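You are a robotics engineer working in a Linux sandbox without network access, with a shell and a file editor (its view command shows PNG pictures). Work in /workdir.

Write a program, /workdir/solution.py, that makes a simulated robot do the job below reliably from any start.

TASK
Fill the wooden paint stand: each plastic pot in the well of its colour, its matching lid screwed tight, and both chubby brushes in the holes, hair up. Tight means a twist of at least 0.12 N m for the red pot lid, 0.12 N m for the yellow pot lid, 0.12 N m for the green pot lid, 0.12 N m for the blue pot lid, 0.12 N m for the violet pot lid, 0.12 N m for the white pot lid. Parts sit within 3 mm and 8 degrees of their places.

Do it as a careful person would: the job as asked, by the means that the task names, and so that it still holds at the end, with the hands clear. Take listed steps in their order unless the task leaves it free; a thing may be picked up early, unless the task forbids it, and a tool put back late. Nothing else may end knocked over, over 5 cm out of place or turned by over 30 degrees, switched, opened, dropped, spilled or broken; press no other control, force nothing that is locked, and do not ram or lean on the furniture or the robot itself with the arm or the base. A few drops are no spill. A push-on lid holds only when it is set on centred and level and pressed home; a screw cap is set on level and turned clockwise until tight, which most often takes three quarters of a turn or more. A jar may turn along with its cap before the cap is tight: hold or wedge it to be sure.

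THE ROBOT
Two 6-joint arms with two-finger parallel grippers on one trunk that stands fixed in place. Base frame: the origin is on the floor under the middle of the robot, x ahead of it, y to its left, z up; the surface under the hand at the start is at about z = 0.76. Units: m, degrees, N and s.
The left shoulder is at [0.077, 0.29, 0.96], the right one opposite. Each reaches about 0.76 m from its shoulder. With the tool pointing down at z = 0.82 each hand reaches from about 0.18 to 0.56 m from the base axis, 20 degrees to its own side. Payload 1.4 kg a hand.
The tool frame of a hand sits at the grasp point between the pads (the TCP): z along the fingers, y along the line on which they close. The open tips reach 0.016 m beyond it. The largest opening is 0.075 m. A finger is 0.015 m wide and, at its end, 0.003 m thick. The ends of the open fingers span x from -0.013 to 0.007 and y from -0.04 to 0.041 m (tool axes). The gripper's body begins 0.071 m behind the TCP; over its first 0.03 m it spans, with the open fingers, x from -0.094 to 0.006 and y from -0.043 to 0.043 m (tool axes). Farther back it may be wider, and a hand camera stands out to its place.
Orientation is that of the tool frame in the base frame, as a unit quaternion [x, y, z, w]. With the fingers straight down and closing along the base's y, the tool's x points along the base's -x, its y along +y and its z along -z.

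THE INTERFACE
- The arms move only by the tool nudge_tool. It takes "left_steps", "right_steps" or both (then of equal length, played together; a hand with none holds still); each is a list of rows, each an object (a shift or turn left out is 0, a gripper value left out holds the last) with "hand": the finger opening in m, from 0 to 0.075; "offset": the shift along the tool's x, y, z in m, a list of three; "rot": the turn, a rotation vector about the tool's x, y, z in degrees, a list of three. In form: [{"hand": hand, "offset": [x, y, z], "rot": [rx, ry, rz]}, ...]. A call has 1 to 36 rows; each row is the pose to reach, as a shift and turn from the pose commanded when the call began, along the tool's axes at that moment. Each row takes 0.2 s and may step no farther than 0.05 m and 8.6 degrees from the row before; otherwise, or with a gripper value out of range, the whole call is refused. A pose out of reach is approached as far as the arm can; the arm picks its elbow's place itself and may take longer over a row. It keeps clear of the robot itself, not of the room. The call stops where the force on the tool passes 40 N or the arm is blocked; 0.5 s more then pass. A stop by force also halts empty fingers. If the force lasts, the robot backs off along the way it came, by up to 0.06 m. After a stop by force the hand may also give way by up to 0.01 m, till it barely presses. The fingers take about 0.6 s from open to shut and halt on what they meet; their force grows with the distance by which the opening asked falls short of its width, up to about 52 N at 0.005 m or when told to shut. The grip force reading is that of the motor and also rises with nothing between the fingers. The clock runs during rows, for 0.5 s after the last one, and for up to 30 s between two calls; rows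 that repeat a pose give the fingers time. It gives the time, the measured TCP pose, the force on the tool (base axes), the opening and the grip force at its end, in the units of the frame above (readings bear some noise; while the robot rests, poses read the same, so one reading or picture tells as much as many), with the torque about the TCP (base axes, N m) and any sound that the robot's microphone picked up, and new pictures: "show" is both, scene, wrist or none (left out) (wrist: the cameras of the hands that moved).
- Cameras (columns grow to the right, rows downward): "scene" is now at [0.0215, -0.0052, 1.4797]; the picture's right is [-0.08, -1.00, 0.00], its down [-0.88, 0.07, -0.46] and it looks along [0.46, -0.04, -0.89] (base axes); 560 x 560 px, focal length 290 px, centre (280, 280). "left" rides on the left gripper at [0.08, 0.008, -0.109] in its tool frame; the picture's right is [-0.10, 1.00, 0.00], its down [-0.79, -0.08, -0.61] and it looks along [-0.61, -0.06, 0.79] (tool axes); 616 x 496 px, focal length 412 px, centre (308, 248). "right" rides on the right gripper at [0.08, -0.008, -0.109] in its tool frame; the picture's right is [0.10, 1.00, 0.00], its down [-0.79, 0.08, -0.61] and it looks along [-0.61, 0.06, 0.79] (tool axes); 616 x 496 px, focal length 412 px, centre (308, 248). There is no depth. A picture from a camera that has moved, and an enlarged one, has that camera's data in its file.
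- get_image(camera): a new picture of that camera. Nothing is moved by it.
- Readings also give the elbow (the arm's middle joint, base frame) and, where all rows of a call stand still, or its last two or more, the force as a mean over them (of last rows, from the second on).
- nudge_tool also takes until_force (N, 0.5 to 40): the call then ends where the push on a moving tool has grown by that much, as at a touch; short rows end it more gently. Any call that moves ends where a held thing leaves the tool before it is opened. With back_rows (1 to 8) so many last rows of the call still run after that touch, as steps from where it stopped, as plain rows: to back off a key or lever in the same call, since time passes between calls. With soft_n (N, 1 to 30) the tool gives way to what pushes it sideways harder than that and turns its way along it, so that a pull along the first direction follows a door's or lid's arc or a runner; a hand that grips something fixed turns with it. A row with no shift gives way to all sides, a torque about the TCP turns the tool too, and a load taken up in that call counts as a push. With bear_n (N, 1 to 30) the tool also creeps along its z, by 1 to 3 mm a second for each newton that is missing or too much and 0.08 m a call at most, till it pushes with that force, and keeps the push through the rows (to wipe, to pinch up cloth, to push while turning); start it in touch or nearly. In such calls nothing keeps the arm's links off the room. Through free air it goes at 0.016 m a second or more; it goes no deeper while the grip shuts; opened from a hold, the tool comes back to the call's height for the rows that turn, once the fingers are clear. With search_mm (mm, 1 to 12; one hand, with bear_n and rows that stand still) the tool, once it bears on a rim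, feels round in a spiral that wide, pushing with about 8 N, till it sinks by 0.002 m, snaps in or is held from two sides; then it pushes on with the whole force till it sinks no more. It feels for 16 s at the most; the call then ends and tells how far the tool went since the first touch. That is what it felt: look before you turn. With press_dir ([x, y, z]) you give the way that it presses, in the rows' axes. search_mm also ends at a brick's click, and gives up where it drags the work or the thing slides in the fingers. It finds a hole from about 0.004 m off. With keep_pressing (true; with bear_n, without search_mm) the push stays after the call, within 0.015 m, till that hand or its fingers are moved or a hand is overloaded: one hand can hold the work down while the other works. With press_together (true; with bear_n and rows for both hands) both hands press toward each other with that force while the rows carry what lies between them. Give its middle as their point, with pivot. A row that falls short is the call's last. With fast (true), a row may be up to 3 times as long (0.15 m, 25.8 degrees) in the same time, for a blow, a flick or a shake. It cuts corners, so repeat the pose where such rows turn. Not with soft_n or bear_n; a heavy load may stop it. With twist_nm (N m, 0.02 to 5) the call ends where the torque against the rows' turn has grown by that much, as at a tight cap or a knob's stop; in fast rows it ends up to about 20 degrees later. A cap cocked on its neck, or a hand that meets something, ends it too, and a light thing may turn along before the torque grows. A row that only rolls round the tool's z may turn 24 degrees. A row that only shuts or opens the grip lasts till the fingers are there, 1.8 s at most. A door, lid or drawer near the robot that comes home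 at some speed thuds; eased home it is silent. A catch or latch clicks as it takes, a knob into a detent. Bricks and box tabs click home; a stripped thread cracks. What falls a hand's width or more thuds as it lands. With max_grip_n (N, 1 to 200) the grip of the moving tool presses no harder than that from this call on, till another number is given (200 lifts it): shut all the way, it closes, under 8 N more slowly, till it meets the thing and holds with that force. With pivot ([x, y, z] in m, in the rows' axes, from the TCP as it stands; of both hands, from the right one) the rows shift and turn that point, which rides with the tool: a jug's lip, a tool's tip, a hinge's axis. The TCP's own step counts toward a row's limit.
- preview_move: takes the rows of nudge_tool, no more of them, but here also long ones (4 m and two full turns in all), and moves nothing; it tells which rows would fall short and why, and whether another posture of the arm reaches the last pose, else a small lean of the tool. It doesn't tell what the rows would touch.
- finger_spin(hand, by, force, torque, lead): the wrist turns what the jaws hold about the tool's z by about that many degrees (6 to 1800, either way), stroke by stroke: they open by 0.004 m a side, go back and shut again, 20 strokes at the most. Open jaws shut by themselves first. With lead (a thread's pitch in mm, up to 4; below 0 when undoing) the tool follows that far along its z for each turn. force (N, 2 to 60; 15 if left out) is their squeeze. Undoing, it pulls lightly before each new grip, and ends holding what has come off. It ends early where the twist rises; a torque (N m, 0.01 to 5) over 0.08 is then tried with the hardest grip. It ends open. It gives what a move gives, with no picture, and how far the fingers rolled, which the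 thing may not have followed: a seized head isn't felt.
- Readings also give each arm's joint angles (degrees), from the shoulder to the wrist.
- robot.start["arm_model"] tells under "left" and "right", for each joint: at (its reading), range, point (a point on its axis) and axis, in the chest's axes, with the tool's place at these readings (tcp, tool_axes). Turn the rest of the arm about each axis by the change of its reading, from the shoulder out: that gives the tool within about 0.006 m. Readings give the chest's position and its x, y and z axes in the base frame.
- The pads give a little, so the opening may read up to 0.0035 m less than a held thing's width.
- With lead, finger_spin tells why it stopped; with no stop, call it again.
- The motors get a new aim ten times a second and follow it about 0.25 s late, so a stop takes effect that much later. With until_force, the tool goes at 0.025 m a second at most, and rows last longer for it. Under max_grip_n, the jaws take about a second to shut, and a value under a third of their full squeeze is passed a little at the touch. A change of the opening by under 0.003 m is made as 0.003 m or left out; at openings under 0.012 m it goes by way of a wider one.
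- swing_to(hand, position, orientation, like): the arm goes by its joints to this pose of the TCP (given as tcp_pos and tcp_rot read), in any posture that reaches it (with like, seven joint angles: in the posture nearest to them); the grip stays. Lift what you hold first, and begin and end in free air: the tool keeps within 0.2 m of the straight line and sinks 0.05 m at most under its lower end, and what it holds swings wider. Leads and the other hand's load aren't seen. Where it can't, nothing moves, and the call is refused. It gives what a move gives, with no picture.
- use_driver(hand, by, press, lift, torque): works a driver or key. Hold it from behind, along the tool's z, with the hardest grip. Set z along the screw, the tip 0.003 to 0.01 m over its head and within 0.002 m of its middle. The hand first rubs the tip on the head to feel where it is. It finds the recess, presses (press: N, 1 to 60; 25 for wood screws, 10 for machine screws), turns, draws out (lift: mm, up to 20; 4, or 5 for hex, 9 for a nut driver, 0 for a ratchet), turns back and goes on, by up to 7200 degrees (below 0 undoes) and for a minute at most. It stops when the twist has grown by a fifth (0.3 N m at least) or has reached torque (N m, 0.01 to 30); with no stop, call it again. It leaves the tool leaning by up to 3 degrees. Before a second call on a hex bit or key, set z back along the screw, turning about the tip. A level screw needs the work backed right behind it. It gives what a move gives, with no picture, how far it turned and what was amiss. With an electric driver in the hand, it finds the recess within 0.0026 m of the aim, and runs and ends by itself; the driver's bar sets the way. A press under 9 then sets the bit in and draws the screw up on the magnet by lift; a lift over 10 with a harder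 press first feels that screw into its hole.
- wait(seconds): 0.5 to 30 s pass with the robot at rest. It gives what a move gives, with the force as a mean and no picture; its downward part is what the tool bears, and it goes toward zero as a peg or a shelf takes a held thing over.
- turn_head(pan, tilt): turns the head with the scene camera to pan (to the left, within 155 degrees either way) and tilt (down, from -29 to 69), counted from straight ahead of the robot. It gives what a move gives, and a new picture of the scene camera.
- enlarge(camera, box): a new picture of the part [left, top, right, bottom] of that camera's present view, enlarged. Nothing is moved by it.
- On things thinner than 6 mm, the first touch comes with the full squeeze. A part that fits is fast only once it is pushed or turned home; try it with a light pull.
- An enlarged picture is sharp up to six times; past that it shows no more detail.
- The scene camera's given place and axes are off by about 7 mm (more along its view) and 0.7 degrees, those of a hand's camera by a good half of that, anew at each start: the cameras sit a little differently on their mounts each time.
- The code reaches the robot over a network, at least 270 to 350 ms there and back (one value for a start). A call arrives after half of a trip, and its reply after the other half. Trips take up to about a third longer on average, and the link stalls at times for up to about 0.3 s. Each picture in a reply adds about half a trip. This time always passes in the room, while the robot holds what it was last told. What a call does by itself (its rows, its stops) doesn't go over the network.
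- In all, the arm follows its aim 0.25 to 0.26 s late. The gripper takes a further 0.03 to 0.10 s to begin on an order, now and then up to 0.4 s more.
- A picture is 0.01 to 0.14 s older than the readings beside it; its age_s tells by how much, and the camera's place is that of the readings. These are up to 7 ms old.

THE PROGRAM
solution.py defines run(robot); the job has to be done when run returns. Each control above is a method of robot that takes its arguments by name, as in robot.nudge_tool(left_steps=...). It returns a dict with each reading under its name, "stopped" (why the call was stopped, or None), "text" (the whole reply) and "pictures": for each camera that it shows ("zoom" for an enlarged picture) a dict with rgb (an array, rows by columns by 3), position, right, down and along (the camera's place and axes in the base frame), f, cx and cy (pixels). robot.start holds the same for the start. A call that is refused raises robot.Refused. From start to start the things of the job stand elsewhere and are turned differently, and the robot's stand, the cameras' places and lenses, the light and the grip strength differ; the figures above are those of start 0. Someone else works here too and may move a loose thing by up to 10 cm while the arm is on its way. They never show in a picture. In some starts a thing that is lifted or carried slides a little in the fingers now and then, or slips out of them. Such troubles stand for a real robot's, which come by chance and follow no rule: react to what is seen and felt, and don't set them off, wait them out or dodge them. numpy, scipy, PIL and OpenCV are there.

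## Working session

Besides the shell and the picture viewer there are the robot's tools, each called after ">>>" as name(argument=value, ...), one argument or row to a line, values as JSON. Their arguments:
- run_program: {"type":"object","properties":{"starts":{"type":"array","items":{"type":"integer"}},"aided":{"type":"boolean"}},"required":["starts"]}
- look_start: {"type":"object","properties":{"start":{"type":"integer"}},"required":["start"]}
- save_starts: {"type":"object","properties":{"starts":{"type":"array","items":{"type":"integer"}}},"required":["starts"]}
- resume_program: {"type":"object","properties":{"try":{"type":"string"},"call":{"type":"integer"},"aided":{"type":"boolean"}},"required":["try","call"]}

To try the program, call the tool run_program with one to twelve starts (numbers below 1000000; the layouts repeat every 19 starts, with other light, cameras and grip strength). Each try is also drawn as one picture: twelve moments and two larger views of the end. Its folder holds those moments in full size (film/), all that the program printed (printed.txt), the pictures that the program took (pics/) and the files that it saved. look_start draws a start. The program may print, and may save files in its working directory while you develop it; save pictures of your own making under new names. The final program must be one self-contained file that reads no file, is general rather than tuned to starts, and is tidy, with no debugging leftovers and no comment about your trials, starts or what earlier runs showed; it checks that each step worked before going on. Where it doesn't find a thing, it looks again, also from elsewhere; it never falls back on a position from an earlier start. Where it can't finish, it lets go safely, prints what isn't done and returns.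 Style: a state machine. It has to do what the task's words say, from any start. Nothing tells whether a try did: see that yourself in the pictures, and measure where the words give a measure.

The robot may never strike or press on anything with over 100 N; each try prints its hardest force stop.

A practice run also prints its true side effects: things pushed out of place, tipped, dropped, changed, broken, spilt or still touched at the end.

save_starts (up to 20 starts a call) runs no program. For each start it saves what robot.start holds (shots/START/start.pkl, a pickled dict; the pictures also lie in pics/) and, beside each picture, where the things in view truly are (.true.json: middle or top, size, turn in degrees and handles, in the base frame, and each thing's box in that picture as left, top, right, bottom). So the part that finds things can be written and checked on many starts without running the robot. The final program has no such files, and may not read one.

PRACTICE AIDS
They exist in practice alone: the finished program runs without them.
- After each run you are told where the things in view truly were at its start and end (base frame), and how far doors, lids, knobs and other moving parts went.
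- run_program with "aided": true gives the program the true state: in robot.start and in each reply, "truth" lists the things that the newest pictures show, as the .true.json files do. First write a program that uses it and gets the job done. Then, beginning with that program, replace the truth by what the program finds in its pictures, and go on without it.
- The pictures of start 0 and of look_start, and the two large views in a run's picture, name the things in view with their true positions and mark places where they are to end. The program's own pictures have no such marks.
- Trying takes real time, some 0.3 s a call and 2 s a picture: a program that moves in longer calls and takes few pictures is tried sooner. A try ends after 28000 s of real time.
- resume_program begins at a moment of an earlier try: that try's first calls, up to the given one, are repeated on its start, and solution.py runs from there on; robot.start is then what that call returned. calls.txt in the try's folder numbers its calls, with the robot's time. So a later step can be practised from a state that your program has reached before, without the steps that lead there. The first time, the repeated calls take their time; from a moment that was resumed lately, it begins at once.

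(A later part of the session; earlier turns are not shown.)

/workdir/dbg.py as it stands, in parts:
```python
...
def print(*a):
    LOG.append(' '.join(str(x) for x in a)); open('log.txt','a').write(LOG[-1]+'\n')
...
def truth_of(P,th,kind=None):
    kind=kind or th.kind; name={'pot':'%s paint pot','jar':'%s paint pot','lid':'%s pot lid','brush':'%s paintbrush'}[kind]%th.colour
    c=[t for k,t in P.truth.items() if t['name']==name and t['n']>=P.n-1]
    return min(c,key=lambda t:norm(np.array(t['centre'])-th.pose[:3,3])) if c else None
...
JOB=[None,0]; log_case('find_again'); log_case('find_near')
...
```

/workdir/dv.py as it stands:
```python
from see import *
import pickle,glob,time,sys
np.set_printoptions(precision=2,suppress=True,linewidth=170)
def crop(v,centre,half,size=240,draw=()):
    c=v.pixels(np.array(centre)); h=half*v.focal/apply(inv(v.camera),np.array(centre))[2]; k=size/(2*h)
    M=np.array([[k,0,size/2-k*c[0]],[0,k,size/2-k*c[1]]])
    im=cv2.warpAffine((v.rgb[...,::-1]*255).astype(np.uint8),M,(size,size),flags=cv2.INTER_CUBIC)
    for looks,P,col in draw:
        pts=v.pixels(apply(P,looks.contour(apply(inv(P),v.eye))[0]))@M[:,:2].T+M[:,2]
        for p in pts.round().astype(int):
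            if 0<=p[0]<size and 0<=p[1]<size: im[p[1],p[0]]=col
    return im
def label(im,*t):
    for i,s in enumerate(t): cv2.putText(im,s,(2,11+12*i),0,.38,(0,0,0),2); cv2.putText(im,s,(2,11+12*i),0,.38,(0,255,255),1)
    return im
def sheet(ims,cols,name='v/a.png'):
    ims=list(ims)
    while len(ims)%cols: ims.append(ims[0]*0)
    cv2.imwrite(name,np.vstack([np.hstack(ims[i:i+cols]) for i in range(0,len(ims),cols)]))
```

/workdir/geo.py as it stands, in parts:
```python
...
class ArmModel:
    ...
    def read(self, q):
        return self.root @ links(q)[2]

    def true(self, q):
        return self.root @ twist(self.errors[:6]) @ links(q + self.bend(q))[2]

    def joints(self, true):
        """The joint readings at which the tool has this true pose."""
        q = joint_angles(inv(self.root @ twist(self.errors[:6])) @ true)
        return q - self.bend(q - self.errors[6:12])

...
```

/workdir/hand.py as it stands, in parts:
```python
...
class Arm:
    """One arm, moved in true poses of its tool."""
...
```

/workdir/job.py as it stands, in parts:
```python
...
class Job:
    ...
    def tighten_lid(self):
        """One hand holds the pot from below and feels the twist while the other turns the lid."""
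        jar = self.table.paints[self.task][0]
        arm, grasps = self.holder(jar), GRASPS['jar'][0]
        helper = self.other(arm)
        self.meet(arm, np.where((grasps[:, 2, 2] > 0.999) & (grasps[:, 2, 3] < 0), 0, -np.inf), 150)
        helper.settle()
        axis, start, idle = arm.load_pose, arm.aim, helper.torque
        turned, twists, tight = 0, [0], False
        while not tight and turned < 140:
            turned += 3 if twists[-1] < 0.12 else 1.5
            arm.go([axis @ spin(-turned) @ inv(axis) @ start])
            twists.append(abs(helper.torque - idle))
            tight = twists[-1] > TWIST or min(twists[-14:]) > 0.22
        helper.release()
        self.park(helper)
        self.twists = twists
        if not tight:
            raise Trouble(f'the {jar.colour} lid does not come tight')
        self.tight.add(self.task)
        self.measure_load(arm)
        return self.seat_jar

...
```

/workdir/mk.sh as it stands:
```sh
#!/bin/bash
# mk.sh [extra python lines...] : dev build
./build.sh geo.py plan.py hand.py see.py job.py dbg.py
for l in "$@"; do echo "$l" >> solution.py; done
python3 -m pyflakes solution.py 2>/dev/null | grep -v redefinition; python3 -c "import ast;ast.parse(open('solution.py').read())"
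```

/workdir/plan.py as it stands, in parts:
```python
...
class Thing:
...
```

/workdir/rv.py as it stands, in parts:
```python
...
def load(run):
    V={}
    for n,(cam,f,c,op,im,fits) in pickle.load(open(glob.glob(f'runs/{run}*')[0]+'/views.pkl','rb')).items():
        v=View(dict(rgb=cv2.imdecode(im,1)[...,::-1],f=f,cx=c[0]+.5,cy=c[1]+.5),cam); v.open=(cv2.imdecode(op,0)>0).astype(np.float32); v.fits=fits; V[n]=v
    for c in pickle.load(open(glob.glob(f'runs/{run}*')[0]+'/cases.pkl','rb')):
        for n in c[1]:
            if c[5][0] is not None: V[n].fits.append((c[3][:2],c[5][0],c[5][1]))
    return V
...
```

```bash
cd /workdir && cat runs/030_start4/log.txt | cut -c1-170 | grep -v -E "held|anchor|lost \[\]|rest |take " | head -150
```

```text
#0 set_up  t=0 real=0
  stand [507.5  40.8 788. ] off [-7.5 -9.2  0. ]
#5 survey  t=10 real=6
#8 calibrate  t=10 real=49
#29 calibrate  t=83 real=72
#50 stage_pot red t=136 real=93
trouble: the right hand does not hold the red pot
#84 recover red t=206 real=129
#86 survey red t=210 real=131
#93 stage_pot red t=231 real=146
trouble: the right hand does not hold the red pot
#110 recover red t=280 real=173
#112 survey red t=284 real=175
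#119 stage_pot red t=305 real=191
trouble: the right hand does not hold the red pot
#137 recover red t=358 real=221
#139 survey red t=362 real=223
#146 put_aside green t=383 real=241
#155 survey green t=409 real=253
#160 stage_pot green t=420 real=262
  #186 down left [372.3 -39.  779. ]
#186 set_lid green t=472 real=286
  #220 INSERT right green lid True [ 1.4 -0.2 -0.7] tilt 0.5 grip [ 0.1  0.5 10.1] lean 0/-0.8 w 35.7
#222 screw_lid green t=539 real=317
#264 tighten_lid green t=637 real=364
  twists 17 0 6 15 16 12 18 17 19 15 20 21 20 22 20 24 33 46
#304 seat_jar green t=708 real=411
  #314 down right [372.4   1.  779. ]
  #348 INSERT left green jar True [ 1.8 -0.4 -2.1] tilt 0.2 grip [ 5.5  0.4 23.5] lean -22/0.3 w 35.7
  SEATED green jar off [-1.   0.1  0. ] tilt 0
#351 inspect green t=794 real=456
  INSPECT green jar 0.72 [-1.5 -0.5 -0.3] tilt 0.9
#354 survey green t=802 real=459
#357 stage_pot violet t=802 real=464
  #383 down left [372.3 -39.  779. ]
#383 set_lid violet t=850 real=485
  #416 INSERT right violet lid True [ 0.   0.5 -1.8] tilt 0.2 grip [ 0.2  0.3 12.2] lean -3/-0.0 w 35.5
#418 screw_lid violet t=908 real=512
#462 tighten_lid violet t=1015 real=563
  twists 13 0 3 6 6 6 12 7 13 13 15 16 26 35
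#498 seat_jar violet t=1083 real=608
  #508 down right [372.4   1.  779. ]
  #542 INSERT left violet jar True [-0.2  0.8 -0.6] tilt 0.2 grip [ 8.2  0.4 22.2] lean -30/0.4 w 35.7
  SEATED violet jar off [0.1 1.1 0. ] tilt 0
#545 inspect violet t=1169 real=649
  INSPECT violet jar 0.73 [-1.   0.5 -0.3] tilt 0.6
#548 survey violet t=1177 real=652
#551 stage_pot yellow t=1177 real=656
  #576 down left [372.3 -39.  779. ]
#576 set_lid yellow t=1224 real=678
  #608 INSERT right yellow lid True [ 0.9 -0.7 -1.6] tilt 0.3 grip [ 1.2  0.2 11.3] lean -38/0.9 w 35.7
#610 screw_lid yellow t=1284 real=708
#654 tighten_lid yellow t=1390 real=765
  twists 14 0 5 7 3 16 13 11 14 15 15 13 17 34 42
#691 seat_jar yellow t=1460 real=812
  #701 down right [372.4   1.  779. ]
  #735 INSERT left yellow jar True [ 0.9 -0.1 -2.7] tilt 0.2 grip [-1.6  0.5 23.4] lean 1/0.0 w 35.7
  SEATED yellow jar off [ 0.9 -0.   0. ] tilt 0
#738 inspect yellow t=1546 real=864
  INSPECT yellow jar 0.60 [-0.8 -0.2 -0.1] tilt 1.2
#741 survey yellow t=1554 real=867
#744 stage_pot blue t=1554 real=872
  #771 down left [372.3 -39.  779. ]
#771 set_lid blue t=1606 real=897
  #804 INSERT right blue lid True [ 0.6  1.5 -2.2] tilt 0.2 grip [-0.3  0.4 12.6] lean -1/0.1 w 35.6
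#806 screw_lid blue t=1666 real=926
#849 tighten_lid blue t=1769 real=974
  twists 16 0 5 5 6 6 13 10 13 14 17 15 17 16 22 33 46
#888 seat_jar blue t=1839 real=1017
  #898 down right [372.4   1.  779. ]
  #932 INSERT left blue jar True [ 0.3  0.3 -2.5] tilt 0.3 grip [-1.8  0.4 24.5] lean -0/0.0 w 35.7
  SEATED blue jar off [ 1. -0.  0.] tilt 0
#935 inspect blue t=1926 real=1065
  INSPECT blue jar 0.72 [-1.  -0.2 -0.2] tilt 2.5
#939 survey blue t=1940 real=1071
#942 stage_pot white t=1940 real=1074
  #969 down left [372.3 -39.  779. ]
#969 set_lid white t=1989 real=1097
  #1002 INSERT right white lid True [ 2.8  1.1 -1.6] tilt 0.6 grip [ 2.6  0.2 10.5] lean -38/-0.4 w 35.7
#1004 screw_lid white t=2053 real=1128
#1046 tighten_lid white t=2153 real=1181
  twists 16 0 10 13 10 14 17 16 17 17 20 14 18 18 33 34 56
#1085 seat_jar white t=2226 real=1228
  #1095 down right [372.4   1.  779. ]
  #1129 INSERT left white jar True [ 0.8  0.3 -1.8] tilt 0.2 grip [ 1.9  0.4 22.3] lean -15/-1.4 w 35.7
  SEATED white jar off [ 1.1 -0.   0. ] tilt 0
#1132 inspect white t=2310 real=1270
  INSPECT white jar 0.83 [-0.6  0.4 -0.2] tilt 0.6
#1135 survey white t=2318 real=1273
#1138 plant_brush chubby brush t=2318 real=1276
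  #1187 INSERT left chubby brush False [ 2.8 -3.8 21.2] tilt 1.4 grip [34.2  3.9 31.1] lean -52/-0.4 w 10.1
  #1200 INSERT left chubby brush False [ 1.3 -0.7 20.5] tilt 0.9 grip [33.5  2.7 31.5] lean -52/-0.5 w 10.1
  #1211 INSERT left chubby brush True [-0.2  0.3 -0.6] tilt 0.5 grip [34.   4.3 30.2] lean -52/-0.5 w 10.2
  SEATED chubby brush off [ 0.2 -0.9  1. ] tilt 0
#1214 inspect chubby brush t=2473 real=1360
  INSPECT chubby brush 0.60 [-0.8 -0.5  0.1] tilt 0.5
#1217 survey chubby brush t=2482 real=1363
#1220 plant_brush chubby brush t=2482 real=1365
  #1249 INSERT left chubby brush False [ 2.7 -1.6 20.2] tilt 2.3 grip [45.8 -0.5  6.1] lean -91/1.1 w 10.2
  #1258 INSERT left chubby brush False [ 2.  -1.6 19.7] tilt 1.8 grip [46.1 -0.8  5.9] lean -91/1.3 w 10.2
  #1267 INSERT left chubby brush False [ 1.4 -1.2 19.8] tilt 1.4 grip [46.1 -2.3  4.9] lean -92/2.6 w 10.2
  #1277 INSERT left chubby brush False [ 2.5 -1.6 19.6] tilt 2.1 grip [46.2 -3.9  3.5] lean -93/4.0 w 10.2
  #1287 INSERT left chubby brush False [ 1.6  0.5 19.7] tilt 2.1 grip [45.6 -5.6  2.5] lean -94/5.2 w 10.2
trouble: the chubby brush does not go into its hole
#1287 recover chubby brush t=2629 real=1455
#1287 survey chubby brush t=2629 real=1455
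#1292 plant_brush chubby brush t=2639 real=1465
  #1332 INSERT right chubby brush True [-0.1  2.2  2.5] tilt 0.7 grip [ 2.1 -1.6  7.1] lean 37/0.1 w 10.7
  SEATED chubby brush off [ 0.2 -0.1  1. ] tilt 0
#1335 inspect chubby brush t=2745 real=1532
  INSPECT chubby brush 0.44 [-0.8  0.4 -0. ] tilt 1.4
#1338 survey chubby brush t=2752 real=1535
#1341 stage_pot red t=2752 real=1538
  #1369 down left [372.3 -39.  779. ]
#1369 set_lid red t=2804 real=1563
  #1403 INSERT right red lid True [ 0.5 -0.1 -2.3] tilt 0.2 grip [-2.8  0.2 13.5] lean 1/-0.2 w 35.9
#1405 screw_lid red t=2868 real=1597
#1466 tighten_lid red t=3005 real=1668
  #1467 nudge_tool stopped in row 24 (right hand): the arm was blocked; the commanded pose is now the measured one []
trouble: the right arm stopped in row 24 (right hand): the arm was blocked; the commanded pose is now the measured one
#1467 recover red t=3012 real=1673
#1467 survey red t=3012 real=1673
#1472 stage_pot red t=3020 real=1680
  #1483 down right [372.3 -39.  779. ]
#1483 screw_lid red t=3042 real=1693
#1555 tighten_lid red t=3191 real=1770
trouble: the right arm finds no free way
#1555 recover red t=3191 real=1771
#1555 survey red t=3191 real=1771
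#1560 stage_pot red t=3202 real=1781
  #1571 down right [372.3 -39.  779. ]
#1571 screw_lid red t=3225 real=1793
trouble: the right hand does not hold the red lid
#1613 recover red t=3309 real=1834
#1613 survey red t=3309 real=1834
#1619 stage_pot red t=3324 real=1844
  #1646 down left [372.3 -39.  779. ]
#1646 screw_lid red t=3376 real=1872
  #1704 nudge_tool stopped in row 1 (left hand): the arm was blocked (hand on something outside); the commanded pose is now the measured one []
trouble: the left arm stopped in row 1 (left hand): the arm was blocked (hand on something outside); the commanded pose is now the measured one
#1704 recover red t=3493 real=1928
  #1706 nudge_tool stopped in row 2 (left hand): the force on the tool passed its limit at 40 N (the readings are from after the stop); the commanded pose is now the meas
trouble: the left arm stopped in row 2 (left hand): the force on the tool passed its limit at 40 N (the readings are from after the stop); the commanded pose is now the m
#1706 recover red t=3496 real=1929
not done: red
END #1706 t=3496 real=1929 done 7 troubles 9
```

```bash
cd /workdir && cat runs/030_start6/log.txt | cut -c1-170 | grep -E "trouble|twists|INSERT|SEATED|INSPECT|^#.*(seek|recover|plant)" | head -150; grep -E "twists|INSPECT|SEATED" runs/030_start2/log.txt runs/030_start5/log.txt | cut -c12-150
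```

```text
  #110 INSERT right red lid True [-0.1  0.2 -1.2] tilt 0.3 grip [-0.5 -0.1 10.2] lean -1/-0.1 w 35.6
  twists 18 0 14 14 14 11 14 17 14 18 23 22 28 23 26 23 28 23 44
  #239 INSERT left red jar False [-0.6 -1.2 10.4] tilt 0.3 grip [ 9.3  0.2 20. ] lean -38/0.1 w 35.6
  #249 INSERT left red jar False [-0.5 -1.6  9.7] tilt 0.1 grip [ 9.3  0.3 20.1] lean -38/0.3 w 35.6
  #259 INSERT left red jar False [ 3.9 -2.3 11.1] tilt 1.2 grip [ 9.3  0.3 20. ] lean -38/0.4 w 35.6
  #269 INSERT left red jar False [1.2 0.9 9.9] tilt 0.3 grip [ 9.3  0.3 20. ] lean -38/0.4 w 36.0
trouble: the red jar does not go into its well
#270 recover red t=557 real=325
  #288 INSERT left red jar True [ 0.1 -0.7 -0.8] tilt 0.4 grip [ 9.2  0.3 20.3] lean -37/0.3 w 36.0
  SEATED red jar off [ 0.1 -0.   0. ] tilt 0
  INSPECT red jar 0.66 [-1.1 -0.9 -0.2] tilt 1.1
  #356 INSERT right green lid True [-0.3  0.6 -1.3] tilt 0.1 grip [ 0.5  0.  11.5] lean -3/-0.4 w 36.0
  twists 14 0 1 6 5 13 5 13 13 16 14 20 28 30 38
  #479 INSERT right green jar False [-0.6 -0.1 10.1] tilt 0.2 grip [ 8.8  0.  22.6] lean -38/-0.1 w 35.6
  #490 INSERT right green jar True [ 0.2 -0.2 -1.3] tilt 0.0 grip [ 8.6  0.1 23.2] lean -37/0.6 w 35.6
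  SEATED green jar off [0. 1. 0.] tilt 0
  INSPECT green jar 0.70 [-1.   0.9 -0.2] tilt 0.4
  #560 INSERT right violet lid True [ 0.   0.5 -1.5] tilt 0.2 grip [-0.2 -0.  10.9] lean 1/0.1 w 35.6
  twists 15 0 8 7 11 13 15 23 20 17 26 16 22 24 21 36
  #683 INSERT right violet jar True [ 1.4  0.1 -1.8] tilt 0.3 grip [ 5.6  0.1 21. ] lean -29/0.2 w 36.0
  SEATED violet jar off [ 1. -1.  0.] tilt 0
  INSPECT violet jar 0.73 [-0.7 -0.4 -0.1] tilt 0.3
  #750 INSERT right yellow lid True [ 0.8  0.3 -1.9] tilt 0.2 grip [-0.8  0.  11.5] lean 0/-0.6 w 35.6
  twists 17 0 10 9 14 16 19 16 19 17 20 18 18 23 19 20 33 44
  #877 INSERT left yellow jar True [ 0.8 -0.2 -1.7] tilt 0.2 grip [ 6.1  0.4 22.3] lean -23/-1.2 w 36.0
  SEATED yellow jar off [0.1 0.  0. ] tilt 0
  INSPECT yellow jar 0.61 [-1.3 -0.9 -0.2] tilt 1.2
  #945 INSERT right blue lid True [ 4.6  4.  -0.5] tilt 1.5 grip [ 2.8 -0.1  9.9] lean -38/-0.1 w 35.6
trouble: the right arm stopped in row 9 (right hand): the held thing left the tool; the commanded pose is now the measured one
#993 recover blue t=1964 real=1103
#999 seek blue t=1974 real=1110
trouble: not found: blue jar
#1034 recover blue t=2046 real=1152
  #1099 INSERT right white lid False [5.4 3.3 3.5] tilt 1.3 grip [ 2.4 -0.  11.3] lean -45/-0.1 w 35.6
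  #1112 INSERT right white lid True [ 2.1  0.8 -1.8] tilt 0.3 grip [ 2.5 -0.1 11.2] lean -45/-0.1 w 35.6
  twists 12 0 3 2 8 15 11 8 10 16 24 34 44
  #1206 INSERT right white jar True [ 0.5  0.  -0.4] tilt 0.5 grip [ 1.   0.1 30.5] lean 3/-0.6 w 35.6
  SEATED white jar off [-0.  0.  0.] tilt 0
  INSPECT white jar 0.78 [-0.9  0.1 -0.2] tilt 1.4
#1216 plant_brush chubby brush t=2397 real=1340
  #1265 INSERT left chubby brush False [ 0.6 -0.3 18.8] tilt 0.5 grip [41.8  4.6 21.8] lean -67/-0.7 w 10.2
  #1276 INSERT left chubby brush False [ 0.7 -1.  19.9] tilt 0.4 grip [42.6  4.4 21.4] lean -67/-0.8 w 10.2
  #1288 INSERT left chubby brush False [ 0.4 -1.6 20.7] tilt 0.7 grip [40.5  3.2 21. ] lean -67/-0.7 w 10.2
  #1299 INSERT left chubby brush True [ 1.4  0.6 -1.3] tilt 0.2 grip [42.9  3.9 21.6] lean -67/-0.7 w 10.2
  SEATED chubby brush off [-0.1 -1.   1. ] tilt 0
trouble: the chubby brush is not seen in its place
#1305 recover chubby brush t=2587 real=1458
#1308 seek chubby brush t=2587 real=1467
#1316 plant_brush chubby brush t=2587 real=1505
trouble: the chubby brush is not where it was
#1321 recover chubby brush t=2640 real=1518
#1326 seek chubby brush t=2649 real=1531
#1334 plant_brush chubby brush t=2649 real=1565
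trouble: the chubby brush is not where it was
#1338 recover chubby brush t=2694 real=1575
END #1338 t=2694 real=1575 done 5 troubles 8
art2/log.txt:  twists 13 0 8 10 10 13 13 18 18 21 15 14 30 40
art2/log.txt:  SEATED red jar off [ 0.5 -1.3  0. ] tilt 0
art2/log.txt:  INSPECT red jar 0.66 [-0.6 -0.9 -0.2] tilt 1.0
art2/log.txt:  twists 17 0 6 14 13 13 14 17 21 18 22 17 20 25 21 20 29 35
art2/log.txt:  SEATED green jar off [ 0.1 -0.3  0. ] tilt 0
art2/log.txt:  INSPECT green jar 0.70 [-1.   0.2 -0.2] tilt 0.9
art2/log.txt:  twists 15 0 4 10 8 8 16 17 17 22 17 21 19 18 32 39
art2/log.txt:  SEATED violet jar off [-0.3 -0.3  0. ] tilt 0
art2/log.txt:  INSPECT violet jar 0.73 [-1.1  0.  -0.2] tilt 2.4
art2/log.txt:  twists 28 5 5 10 5 5 13 13 11 10 19 19 18 20 22 21 22 21 21 28 25 32 41
art2/log.txt:  SEATED yellow jar off [0.5 0.2 0. ] tilt 0
art2/log.txt:  INSPECT yellow jar 0.60 [-1.2 -0.1 -0.2] tilt 2.0
art2/log.txt:  twists 17 0 13 13 15 11 21 13 20 19 19 23 22 22 26 21 27 41
art2/log.txt:  SEATED blue jar off [0.1 0.2 0. ] tilt 0
art2/log.txt:  INSPECT blue jar 0.73 [-1.9  0.  -0.3] tilt 3.4
art2/log.txt:  twists 13 0 7 10 13 9 14 12 12 14 13 17 3 38
art2/log.txt:  SEATED white jar off [-0.3  0.2  0. ] tilt 0
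art2/log.txt:  INSPECT white jar 0.80 [-1.2  0.6 -0.2] tilt 2.4
art2/log.txt:  SEATED chubby brush off [ 0.4 -0.2  1. ] tilt 0
art2/log.txt:  SEATED chubby brush off [12.4  4.8  1. ] tilt 4
art5/log.txt:  twists 13 0 4 6 9 14 11 16 12 13 10 20 32 42
art5/log.txt:  SEATED red jar off [ 0.3 -0.2  0. ] tilt 0
art5/log.txt:  INSPECT red jar 0.62 [-0.9  0.1 -0.2] tilt 1.8
art5/log.txt:  twists 16 0 9 11 12 17 15 17 16 18 18 22 17 20 17 27 51
art5/log.txt:  SEATED green jar off [ 0.1 -0.2  0. ] tilt 0
art5/log.txt:  INSPECT green jar 0.69 [-1.2  0.3 -0.3] tilt 1.5
art5/log.txt:  twists 11 0 1 6 10 7 11 9 14 20 26 37
art5/log.txt:  SEATED violet jar off [-0.2 -1.2  0. ] tilt 0
art5/log.txt:  INSPECT violet jar 0.68 [-1.4 -0.1 -0.2] tilt 1.4
art5/log.txt:  twists 16 0 6 9 16 15 14 18 18 20 21 21 20 18 21 34 44
art5/log.txt:  SEATED yellow jar off [-0.7  0.1  0. ] tilt 0
art5/log.txt:  INSPECT yellow jar 0.60 [-2.3 -0.  -0.2] tilt 2.2
art5/log.txt:  twists 18 0 9 15 12 18 12 14 14 18 13 20 17 21 22 22 23 22 35
art5/log.txt:  SEATED blue jar off [ 0.1 -0.9  0. ] tilt 0
art5/log.txt:  INSPECT blue jar 0.76 [ 1.3 -0.6  0.1] tilt 9.3
art5/log.txt:  twists 15 0 9 10 16 14 17 17 16 16 18 19 20 22 31 47
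art5/log.txt:  SEATED white jar off [-0.2  0.1  0. ] tilt 0
art5/log.txt:  INSPECT white jar 0.79 [-1.7  0.9 -0.2] tilt 1.5
art5/log.txt:  SEATED chubby brush off [1.6 2.8 1. ] tilt 3
art5/log.txt:  INSPECT chubby brush 0.53 [1.  3.1 0. ] tilt 3.2
art5/log.txt:  SEATED chubby brush off [-0.4  0.1  1. ] tilt 0
art5/log.txt:  INSPECT chubby brush 0.70 [-3.4  2.6 -0.1] tilt 4.4
```

```bash
cd /workdir && awk '/stage_pot blue/{f=1} /stage_pot white/{f=0} f' runs/030_start6/log.txt | cut -c1-190 | head -40; sed -n 985,996p runs/030_start6/calls.txt; ls runs/030_start6 | head -20 | tr '\n' ' '; sed -n 8,32p runs/030_start4/log.txt | cut -c1-170
```

```text
#886 stage_pot blue t=1738 real=995
  #890 rest blue pot 1 [580.2 192.4 788.6] m0.86 err [ 0.1 -1.2  1.6] tilt 2/0
  #893 rest blue pot 2 [578.9 192.9 789.6] m0.86 err [-1.1 -0.7  2.6] tilt 1/0
  #900 take left blue pot grip [ 0.2 -0.   4.6] lean -15/-0.0 w 34.7
  #903 held left blue pot 1 moved [-1.   0.4  2.1] 1.1 deg m0.90 err [0.5 0.6 1. ] tilt 2/0
  #906 held left blue pot 1 moved [-0.2 -0.   0.2] 0.1 deg m0.78 err [-0.5  0.4 -0.2] tilt 0/2
  #912 down left [430.  -36.5 779. ]
#912 set_lid blue t=1787 real=1017
  #919 rest blue lid 1 [ 599.6 -284.3  771.9] m0.90 err [-1.5 -1.9  0.9] tilt 18/18
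  #922 rest blue lid 2 [ 600.1 -285.4  771.2] m0.91 err [-0.9 -3.   0.2] tilt 18/18
  #929 take right blue lid grip [ 3.  -0.  11.3] lean -38/0.0 w 35.6
  #932 held right blue lid 1 moved [-0.5 -0.  -0.5] 0.5 deg m0.97 err [-1.4 -2.8  1.1] tilt 19/19
  #935 held right blue lid 1 moved [ 0.3 -0.1 -0.8] 0.4 deg m0.73 err [-2.4  0.1 -0. ] tilt 1/1
  #937 rest blue pot 1 [427.7 -36.8 780. ] m0.87 err [-1.3 -0.4  1. ] tilt 1/0
  #945 INSERT right blue lid True [ 4.6  4.  -0.5] tilt 1.5 grip [ 2.8 -0.1  9.9] lean -38/-0.1 w 35.6
#947 screw_lid blue t=1849 real=1047
  #991 held right blue jar 1 moved [ 0.   0.3 -1.3] 0.6 deg m0.80 err [-0.5 -0.3 -1.7] tilt 1/1
#991 tighten_lid blue t=1955 real=1098
  #993 nudge_tool stopped in row 9 (right hand): the held thing left the tool; the commanded pose is now the measured one []
trouble: the right arm stopped in row 9 (right hand): the held thing left the tool; the commanded pose is now the measured one
#993 recover blue t=1964 real=1103
  #994 nudge_tool None ['heard: thud']
#994 survey blue t=1966 real=1104
  lost ['blue jar']
#999 seek blue t=1974 real=1110
trouble: not found: blue jar
#1034 recover blue t=2046 real=1152
#1034 survey blue t=2046 real=1152
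  lost ['blue jar']
985 1947.2 s nudge_tool
986 1949.2 s nudge_tool
987 1951.8 s nudge_tool
988 1953.2 s wait
989 1953.5 s enlarge
990 1955.3 s wait
991 1955.7 s enlarge
992 1962.0 s nudge_tool
993 1964.3 s nudge_tool
994 1965.9 s nudge_tool
995 1971.6 s nudge_tool
996 1974.2 s nudge_tool
calls.txt cases.pkl film film.png log.txt pics printed.txt solution.py state_0000_set_up.pkl state_0004_survey.pkl state_0007_calibrate.pkl state_0028_calibrate.pkl state_0049_stage_pot.pkl state_0076_set_lid.pkl state_0112_screw_lid.pkl state_0155_tighten_lid.pkl state_0196_seat_jar.pkl state_0270_recover.pkl state_0270_survey.pkl state_0275_seat_jar.pkl   #54 rest red pot 1 [346.7 421.6 781.7] m0.85 err [-0.8  2.8  3.7] tilt 92/90
  #57 rest red pot 2 [345.7 423.5 782.4] m0.86 err [-1.7  4.8  4.4] tilt 91/90
  #64 take left red pot grip [ 1.4 -0.   7.1] lean 60/0.0 w 34.7
  #67 held left red pot 1 moved [-2.2  0.6  2.1] 0.3 deg m0.88 err [0.6 3.2 4.1] tilt 91/90
  #74 held left red pot 1 moved [-6.1  4.8 -0.3] 2.5 deg m0.80 err [ 1.9  0.3 -2.4] tilt 90/90
  #77 held left red pot 2 moved [-9.1  7.  -1.8] 1.2 deg m0.77 err [ 3.7  2.9 -4.6] tilt 89/90
trouble: the right hand does not hold the red pot
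#84 recover red t=206 real=129
#86 survey red t=210 real=131
  lost []
#93 stage_pot red t=231 real=146
  #100 held left red pot 1 moved [-6.1  4.3 -0.6] 2.6 deg m0.82 err [ 2.   0.3 -2.4] tilt 91/90
  #103 held left red pot 2 moved [-8.9  7.  -1.6] 0.9 deg m0.74 err [ 4.1  3.5 -4.3] tilt 89/90
trouble: the right hand does not hold the red pot
#110 recover red t=280 real=173
#112 survey red t=284 real=175
  lost []
#119 stage_pot red t=305 real=191
  #126 held left red pot 1 moved [-4.8  3.5  0.3] 3.5 deg m0.80 err [ 1.3 -0.4 -1.6] tilt 91/90
  #130 held left red pot 2 moved [-8.2  6.7 -1.6] 2.5 deg m0.79 err [ 2.9  2.9 -4. ] tilt 91/90
trouble: the right hand does not hold the red pot
#137 recover red t=358 real=221
#139 survey red t=362 real=223
  lost []
#146 put_aside green t=383 real=241
```

```bash
cd /workdir && python3 rv.py 030_start6 930-998
```

```text
(no output)
```

View /workdir/v/a.png

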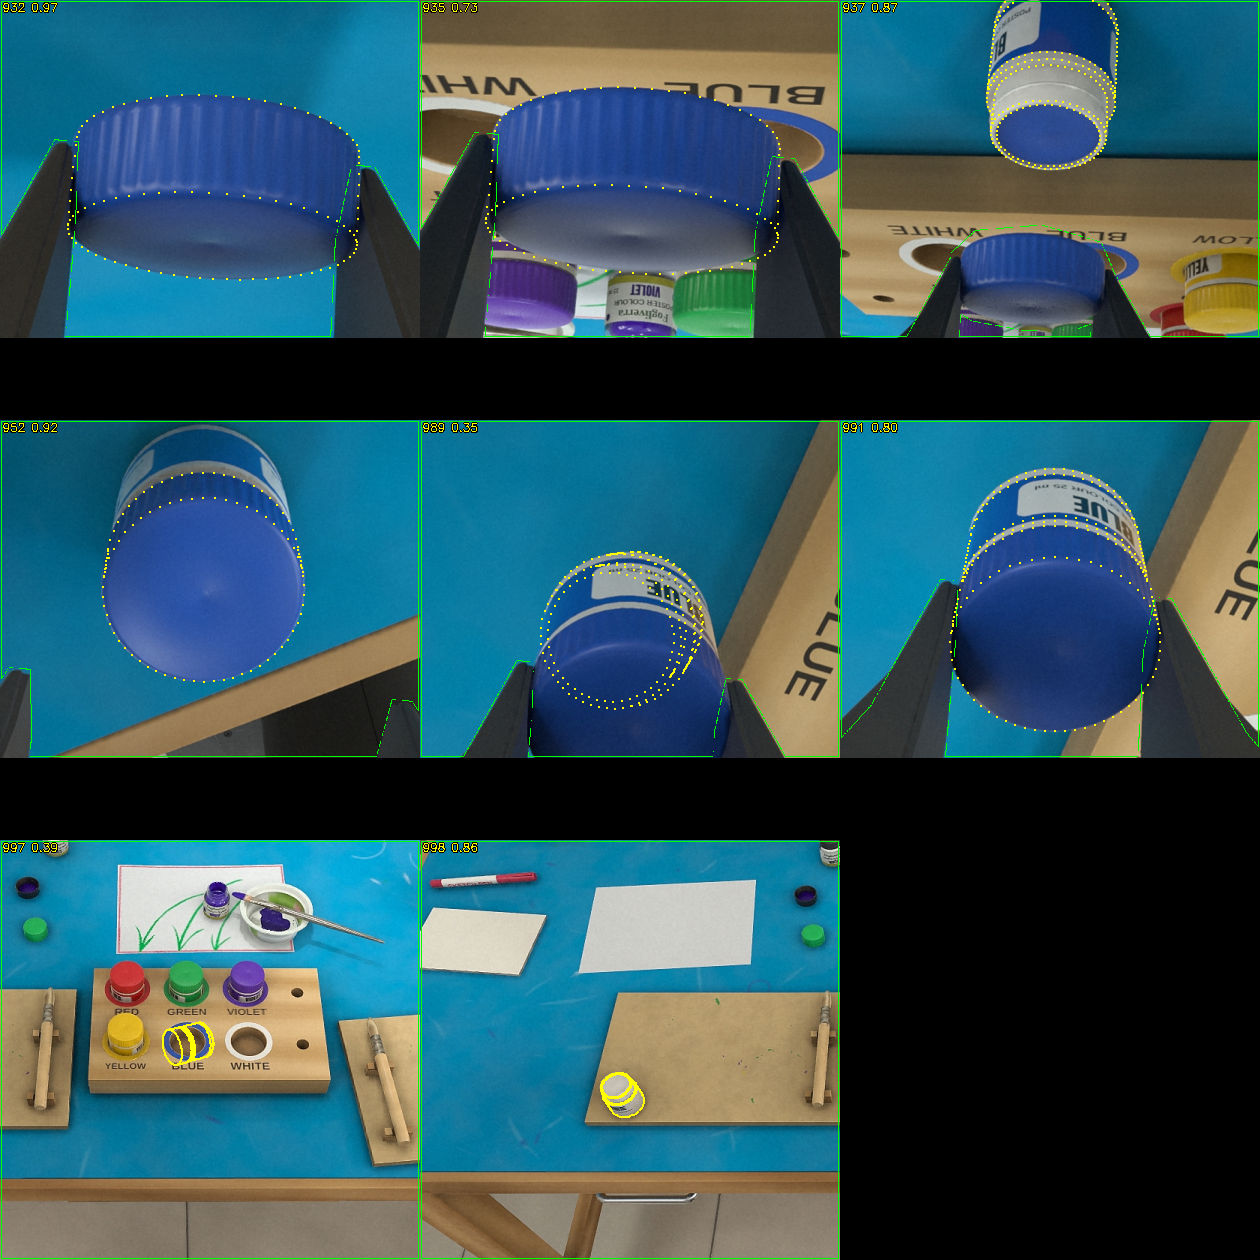

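```bash
cd /workdir && cat > x5.py <<'EOF'
def peek(arm,tag):
    J=JOB[0]; P=J.robot; P.get_image(camera=arm.side); th=Thing('pot',J.task,arm.tool)
    a,b=truth_of(P,th,'pot'),truth_of(P,th,'lid')
    print('   PEEK',tag,'roll %.0f'%np.degrees(arm.joints[5]),'F',np.array(arm.readings[arm.side+'_force']),'T %.2f'%arm.torque,*[(t['centre'],t.get('turn',t.get('turned',t.get('yaw')))) if t else None for t in(a,b)])
_press=Arm.press
def press(arm,d):
    _press(arm,d); peek(arm,'pressed')
Arm.press=press
_go=Arm.go
def go(arm,path):
    if arm.load and arm.load.kind=='lid' and len(path)>15:
        for part in np.array_split(path,3): _go(arm,part); peek(arm,'stroke')
    else: _go(arm,path)
Arm.go=go
_tl=Job.tighten_lid
EOF
python3 - <<'EOF'
import json,glob
d=json.load(open(glob.glob('/workdir/shots/0/pics/*scene.true.json')[0]))
print(d[0] if isinstance(d,list) else list(d.items())[:2])
EOF
python3 - <<'EOF'
import re
s=open('/workdir/job.py').read()
s=s.replace("        self.twists = twists\n","        print('  twists', turned, ' '.join('%d' % (100 * t) for t in twists))\n")
open('/workdir/job.py','w').write(s)
s=open('/workdir/dbg.py').read()
s=re.sub(r"wrap\('tighten_lid'.*\n","",s)
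open('/workdir/dbg.py','w').write(s)
EOF
./mk.sh "$(cat x5.py)" "RESUME='/workdir/runs/030_start0/state_0412*.pkl'" "STOP=lambda J,n:n=='tighten_lid' or sum(J.troubles.values())>0"
```

```text
[('time_s', 0.0), ('things', [{'name': 'red paint pot', 'centre': [0.444, 0.357, 0.787], 'size': [0.036, 0.036, 0.038], 'yaw': 78.0, 'tilt': 0, 'foot_top_z': [0.768, 0.806], 'box': [122, 261, 141, 278]}, {'name': 'yellow paint pot', 'centre': [0.299, 0.411, 0.778], 'size': [0.036, 0.036, 0.038], 'yaw': -172.0, 'tilt': 90, 'foot_top_z': [0.753, 0.803], 'box': [90, 314, 112, 331]}, {'name': 'green paint pot', 'centre': [0.281, 0.196, 0.783], 'size': [0.036, 0.036, 0.038], 'yaw': -61.0, 'tilt': 20, 'foot_top_z': [0.757, 0.809], 'box': [178, 315, 196, 330]}, {'name': 'blue paint pot', 'centre': [0.451, 0.202, 0.787], 'size': [0.036, 0.036, 0.038], 'yaw': 30.0, 'tilt': 0, 'foot_top_z': [0.768, 0.806], 'box': [182, 255, 198, 272]}, {'name': 'violet paint pot', 'centre': [0.378, 0.202, 0.787], 'size': [0.036, 0.036, 0.038], 'yaw': 129.0, 'tilt': 0, 'foot_top_z': [0.768, 0.806], 'box': [179, 279, 196, 296]}, {'name': 'white paint pot', 'centre': [0.381, 0.393, 0.783], 'size': [0.036, 0.036, 0.038], 'yaw': 105.0, 'tilt': 20, 'foot_top_z': [0.758, 0.809], 'box': [103, 283, 125, 301]}, {'name': 'chubby paintbrush', 'centre': [0.386, 0.127, 0.784], 'size': [0.012, 0.012, 0.156], 'yaw': -90.0, 'tilt': 90, 'foot_top_z': [0.777, 0.791], 'box': [214, 267, 219, 311]}, {'name': 'chubby paintbrush', 'centre': [0.383, -0.238, 0.784], 'size': [0.012, 0.012, 0.156], 'yaw': -89.0, 'tilt': 90, 'foot_top_z': [0.777, 0.791], 'box': [347, 251, 362, 303]}, {'name': 'red pot lid', 'centre': [0.472, -0.318, 0.774], 'size': [0.037, 0.037, 0.012], 'yaw': -3.0, 'tilt': 0, 'foot_top_z': [0.768, 0.78]}, {'name': 'yellow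 pot lid', 'centre': [0.413, -0.477, 0.774], 'size': [0.037, 0.037, 0.012], 'yaw': -79.0, 'tilt': 0, 'foot_top_z': [0.768, 0.78], 'box': [427, 256, 443, 269]}, {'name': 'green pot lid', 'centre': [0.392, -0.396, 0.774], 'size': [0.037, 0.037, 0.012], 'yaw': -107.0, 'tilt': 0, 'foot_top_z': [0.768, 0.78], 'box': [401, 264, 416, 277]}, {'name': 'blue pot lid', 'centre': [0.414, -0.3, 0.774], 'size': [0.037, 0.037, 0.012], 'yaw': -133.0, 'tilt': 0, 'foot_top_z': [0.768, 0.78]}, {'name': 'violet pot lid', 'centre': [0.482, -0.417, 0.772], 'size': [0.037, 0.037, 0.012], 'yaw': 2.0, 'tilt': 19, 'foot_top_z': [0.76, 0.784], 'box': [400, 238, 414, 249]}, {'name': 'white pot lid', 'centre': [0.295, -0.483, 0.771], 'size': [0.037, 0.037, 0.012], 'yaw': 77.0, 'tilt': 18, 'foot_top_z': [0.757, 0.785], 'box': [443, 294, 459, 308]}, {'name': 'paint pot board', 'centre': [0.385, 0.24, 0.771], 'size': [0.28, 0.18, 0.022], 'yaw': -90.0, 'tilt': 0, 'foot_top_z': [0.76, 0.782], 'box': [116, 257, 228, 326]}, {'name': 'paint stand', 'centre': [0.415, -0.05, 0.774], 'size': [0.25, 0.15, 0.029], 'yaw': -90.0, 'tilt': 0, 'foot_top_z': [0.76, 0.789], 'box': [236, 243, 333, 301]}])]
```

>>> resume_program(
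  try="030_start0",
  call=412,
  aided=true,
)

```text
start 0: the program ran to its end; ended at 1109 s after 165 calls; force stops 0; side effects: pot green is still touched; lid green is still touched; picture: runs/031_start0/film.png
truly, at the start (base frame, m): red paint pot middle [0.444, 0.357, 0.787], turned 78.0 degrees; yellow paint pot middle [0.299, 0.411, 0.778], turned -172.0 degrees; green paint pot middle [0.281, 0.196, 0.783], turned -61.0 degrees; blue paint pot middle [0.451, 0.202, 0.787], turned 30.0 degrees; violet paint pot middle [0.378, 0.202, 0.787], turned 129.0 degrees; white paint pot middle [0.381, 0.393, 0.783], turned 105.0 degrees; chubby paintbrush middle [0.386, 0.127, 0.784], turned -90.0 degrees; chubby paintbrush middle [0.383, -0.238, 0.784], turned -89.0 degrees; red pot lid middle [0.472, -0.318, 0.774], turned -3.0 degrees; yellow pot lid middle [0.413, -0.477, 0.774], turned -79.0 degrees; green pot lid middle [0.392, -0.396, 0.774], turned -107.0 degrees; blue pot lid middle [0.414, -0.3, 0.774], turned -133.0 degrees; violet pot lid middle [0.482, -0.417, 0.772], turned 2.0 degrees; white pot lid middle [0.295, -0.483, 0.771], turned 77.0 degrees; paint pot board middle [0.385, 0.24, 0.771], turned -90.0 degrees; paint stand middle [0.415, -0.05, 0.774], turned -90.0 degrees
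truly, at the end (base frame, m): red paint pot middle [0.46, 0.038, 0.794], turned -171.0 degrees; yellow paint pot middle [0.299, 0.411, 0.778], turned -172.0 degrees; green paint pot middle [0.346, -0.008, 0.971], turned 0.0 degrees; blue paint pot middle [0.451, 0.202, 0.787], turned 30.0 degrees; violet paint pot middle [0.378, 0.202, 0.787], turned 129.0 degrees; white paint pot middle [0.381, 0.393, 0.783], turned 105.0 degrees; chubby paintbrush middle [0.386, 0.127, 0.784], turned -90.0 degrees; chubby paintbrush middle [0.383, -0.238, 0.784], turned -89.0 degrees; red pot lid middle [0.46, 0.038, 0.809], turned -3.0 degrees; green pot lid middle [0.346, -0.024, 0.971], turned 1.0 degrees; paint stand middle [0.415, -0.05, 0.774], turned -90.0 degrees; wide flat paintbrush middle [0.563, -0.169, 0.794], turned 64.0 degrees; mixing cup middle [0.582, -0.136, 0.775], turned -91.0 degrees; violet paint jar middle [0.605, -0.067, 0.779], turned -98.0 degrees; paint pot board middle [0.385, 0.24, 0.771], turned -90.0 degrees; grass painting middle [0.611, -0.051, 0.76], its own corners [[0.537, 0.053, 0.76], [0.54, -0.158, 0.76], [0.688, -0.155, 0.76], [0.687, 0.055, 0.76]], 100% lying open
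truly, parts that move: spare paint drawer slides from 0 (shut) to 320 (open) mm: 0 at the start, 0 to 0 on the way, 0 at the end; pen drawer slides from 0 (shut) to 320 (open) mm: 0 at the start, 0 to 0 on the way, 0 at the end
trouble: the green lid does not come tight
not done: green
not done: violet
not done: yellow
not done: blue
not done: white
not done: chubby brush
not done: chubby brush
END #577 t=1108 real=171 done 1 troubles 1
```

```bash
cd /workdir && cat runs/031_start0/log.txt | cut -c1-330 | head -50
```

```text
#412 screw_lid green t=846 real=0
   PEEK pressed roll -110 F [-3.9 -1.9 17.8] T 0.01 ([0.283, -0.049, 0.779], -85.0) ([0.283, -0.048, 0.798], -40.0)
   PEEK stroke roll -35 F [-1.4 -1.4 13.7] T -0.02 ([0.284, -0.048, 0.779], -85.0) ([0.284, -0.048, 0.798], -118.0)
   PEEK stroke roll 34 F [ 0.7 -0.6 14.1] T -0.06 ([0.284, -0.048, 0.779], -86.0) ([0.284, -0.048, 0.797], 165.0)
   PEEK stroke roll 109 F [ 0.8 -2.2 17.1] T -0.08 ([0.287, -0.042, 0.779], -104.0) ([0.287, -0.042, 0.797], 86.0)
   PEEK pressed roll -109 F [-4.8 -1.7 16.6] T 0.02 ([0.286, -0.041, 0.779], -104.0) ([0.285, -0.041, 0.796], 86.0)
   PEEK stroke roll -35 F [-0.3 -1.4 14.7] T -0.04 ([0.289, -0.045, 0.779], -163.0) ([0.288, -0.045, 0.797], 9.0)
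   PEEK stroke roll 35 F [-0.7 -0.7 13.1] T -0.06 ([0.281, -0.037, 0.779], 123.0) ([0.281, -0.037, 0.796], -69.0)
   PEEK stroke roll 110 F [ 0.7 -1.3 17.1] T -0.00 ([0.296, -0.029, 0.779], 47.0) ([0.296, -0.03, 0.797], -148.0)
   PEEK pressed roll -109 F [-3.4 -1.7 14.9] T -0.01 ([0.296, -0.029, 0.779], 47.0) ([0.296, -0.029, 0.796], -148.0)
   PEEK stroke roll -35 F [-1.4 -1.3 12.2] T -0.03 ([0.298, -0.036, 0.78], -30.0) ([0.298, -0.035, 0.797], 135.0)
   PEEK stroke roll 35 F [ 0.4  0.4 12.7] T -0.09 ([0.285, -0.028, 0.779], -108.0) ([0.285, -0.027, 0.797], 57.0)
   PEEK stroke roll 110 F [-0.2 -1.  15.2] T -0.05 ([0.3, -0.01, 0.78], 174.0) ([0.3, -0.011, 0.797], -21.0)
  #470 held right green jar 1 moved [ 2.5 -0.4 -3. ] 0.9 deg m0.93 err [-3.3  0.5  1. ] tilt 4/3
#470 tighten_lid green t=963 real=70
  #477 held right green jar 1 moved [ 3.4  8.6 -1.1] 1.1 deg m0.73 err [-4.1  0.6 -1.6] tilt 91/90
  #480 held right green jar 2 moved [ 4.6  7.6 -1.8] 1.4 deg m0.72 err [-2.4 -0.3 -1.7] tilt 91/90
  #487 take left green jar grip [ 1.9 -0.  15.8] lean 180/-0.0 w 34.6
  twists 141.0 0 11 16 14 13 21 15 18 15 13 9 11 14 13 15 18 16 25 26 24 18 20 12 13 15 12 11 21 17 16 21 19 18 20 18 17 16 15 10 12 16 12 21 19 21 22 16 16 18 18 18 12 14 14 14 14 15 16 19 17 16 16 18 21 20 19 12 11 11 18 19 18 13 20 18 14 18 13 19 12 19 11 17 19 15 21
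trouble: the green lid does not come tight
#577 recover green t=1108 real=171
not done: green
not done: violet
not done: yellow
not done: blue
not done: white
not done: chubby brush
not done: chubby brush
END #577 t=1108 real=171 done 1 troubles 1
```

```bash
cd /workdir && python3 rv.py 030_start11 117 163 170 180 239-241 252 
```

```text
(no output)
```

View /workdir/v/a.png

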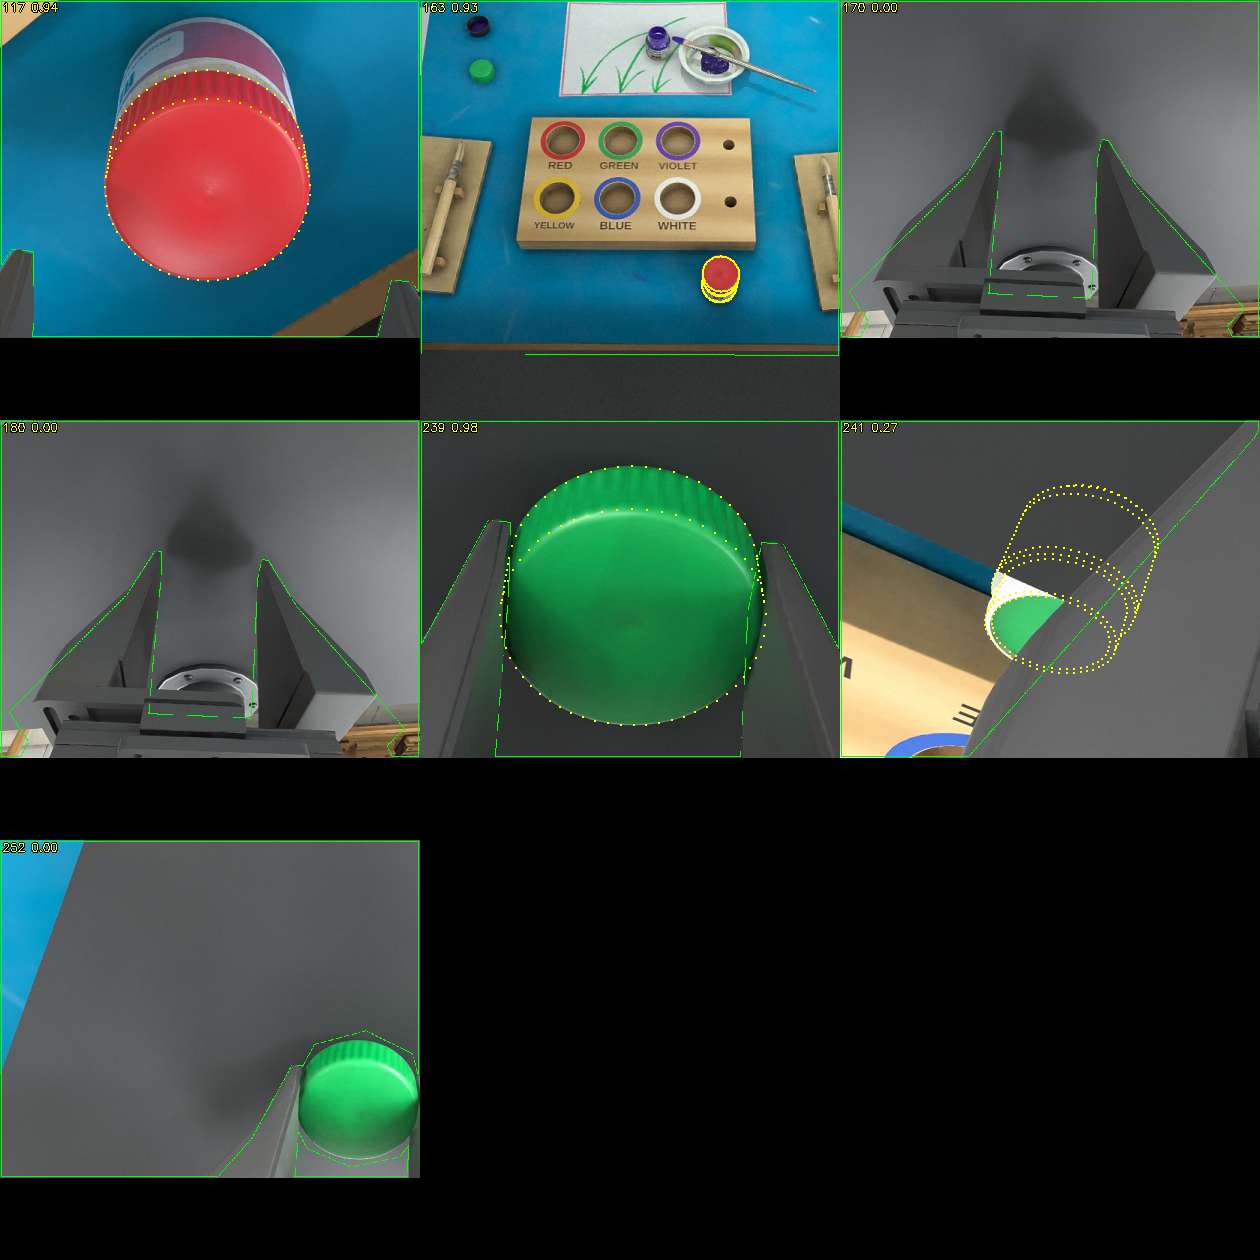

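```bash
cd /workdir && cat off.py && python3 - <<'EOF'
exec(open('off.py').read())
for n in (113,160,170,241):
    f=sorted(glob.glob('runs/030_start11/state_%04d*'%n))[0]
    D=pickle.load(open(f,'rb')); r=D['readings']; a=D['arms'][1]
    print(n,f[-16:],r['right_tcp_pos'],r['right_joint angles'],'cmd',a['command'][:3,3]*1e3,r['right_grip_width'],r['right_force'])
    print('   ',r['text'][:400].replace('\n',' | '))
EOF
```

```text
# offline restore of a logged state
import sys,glob,types,re
src=open('solution.py').read(); exec(src)
class Fake:
    Refused=RuntimeError; start={}
def state(run,n):
    return restore(Fake(),glob.glob(f'runs/{run}*/state_%04d*.pkl'%n)[0])[0]
```

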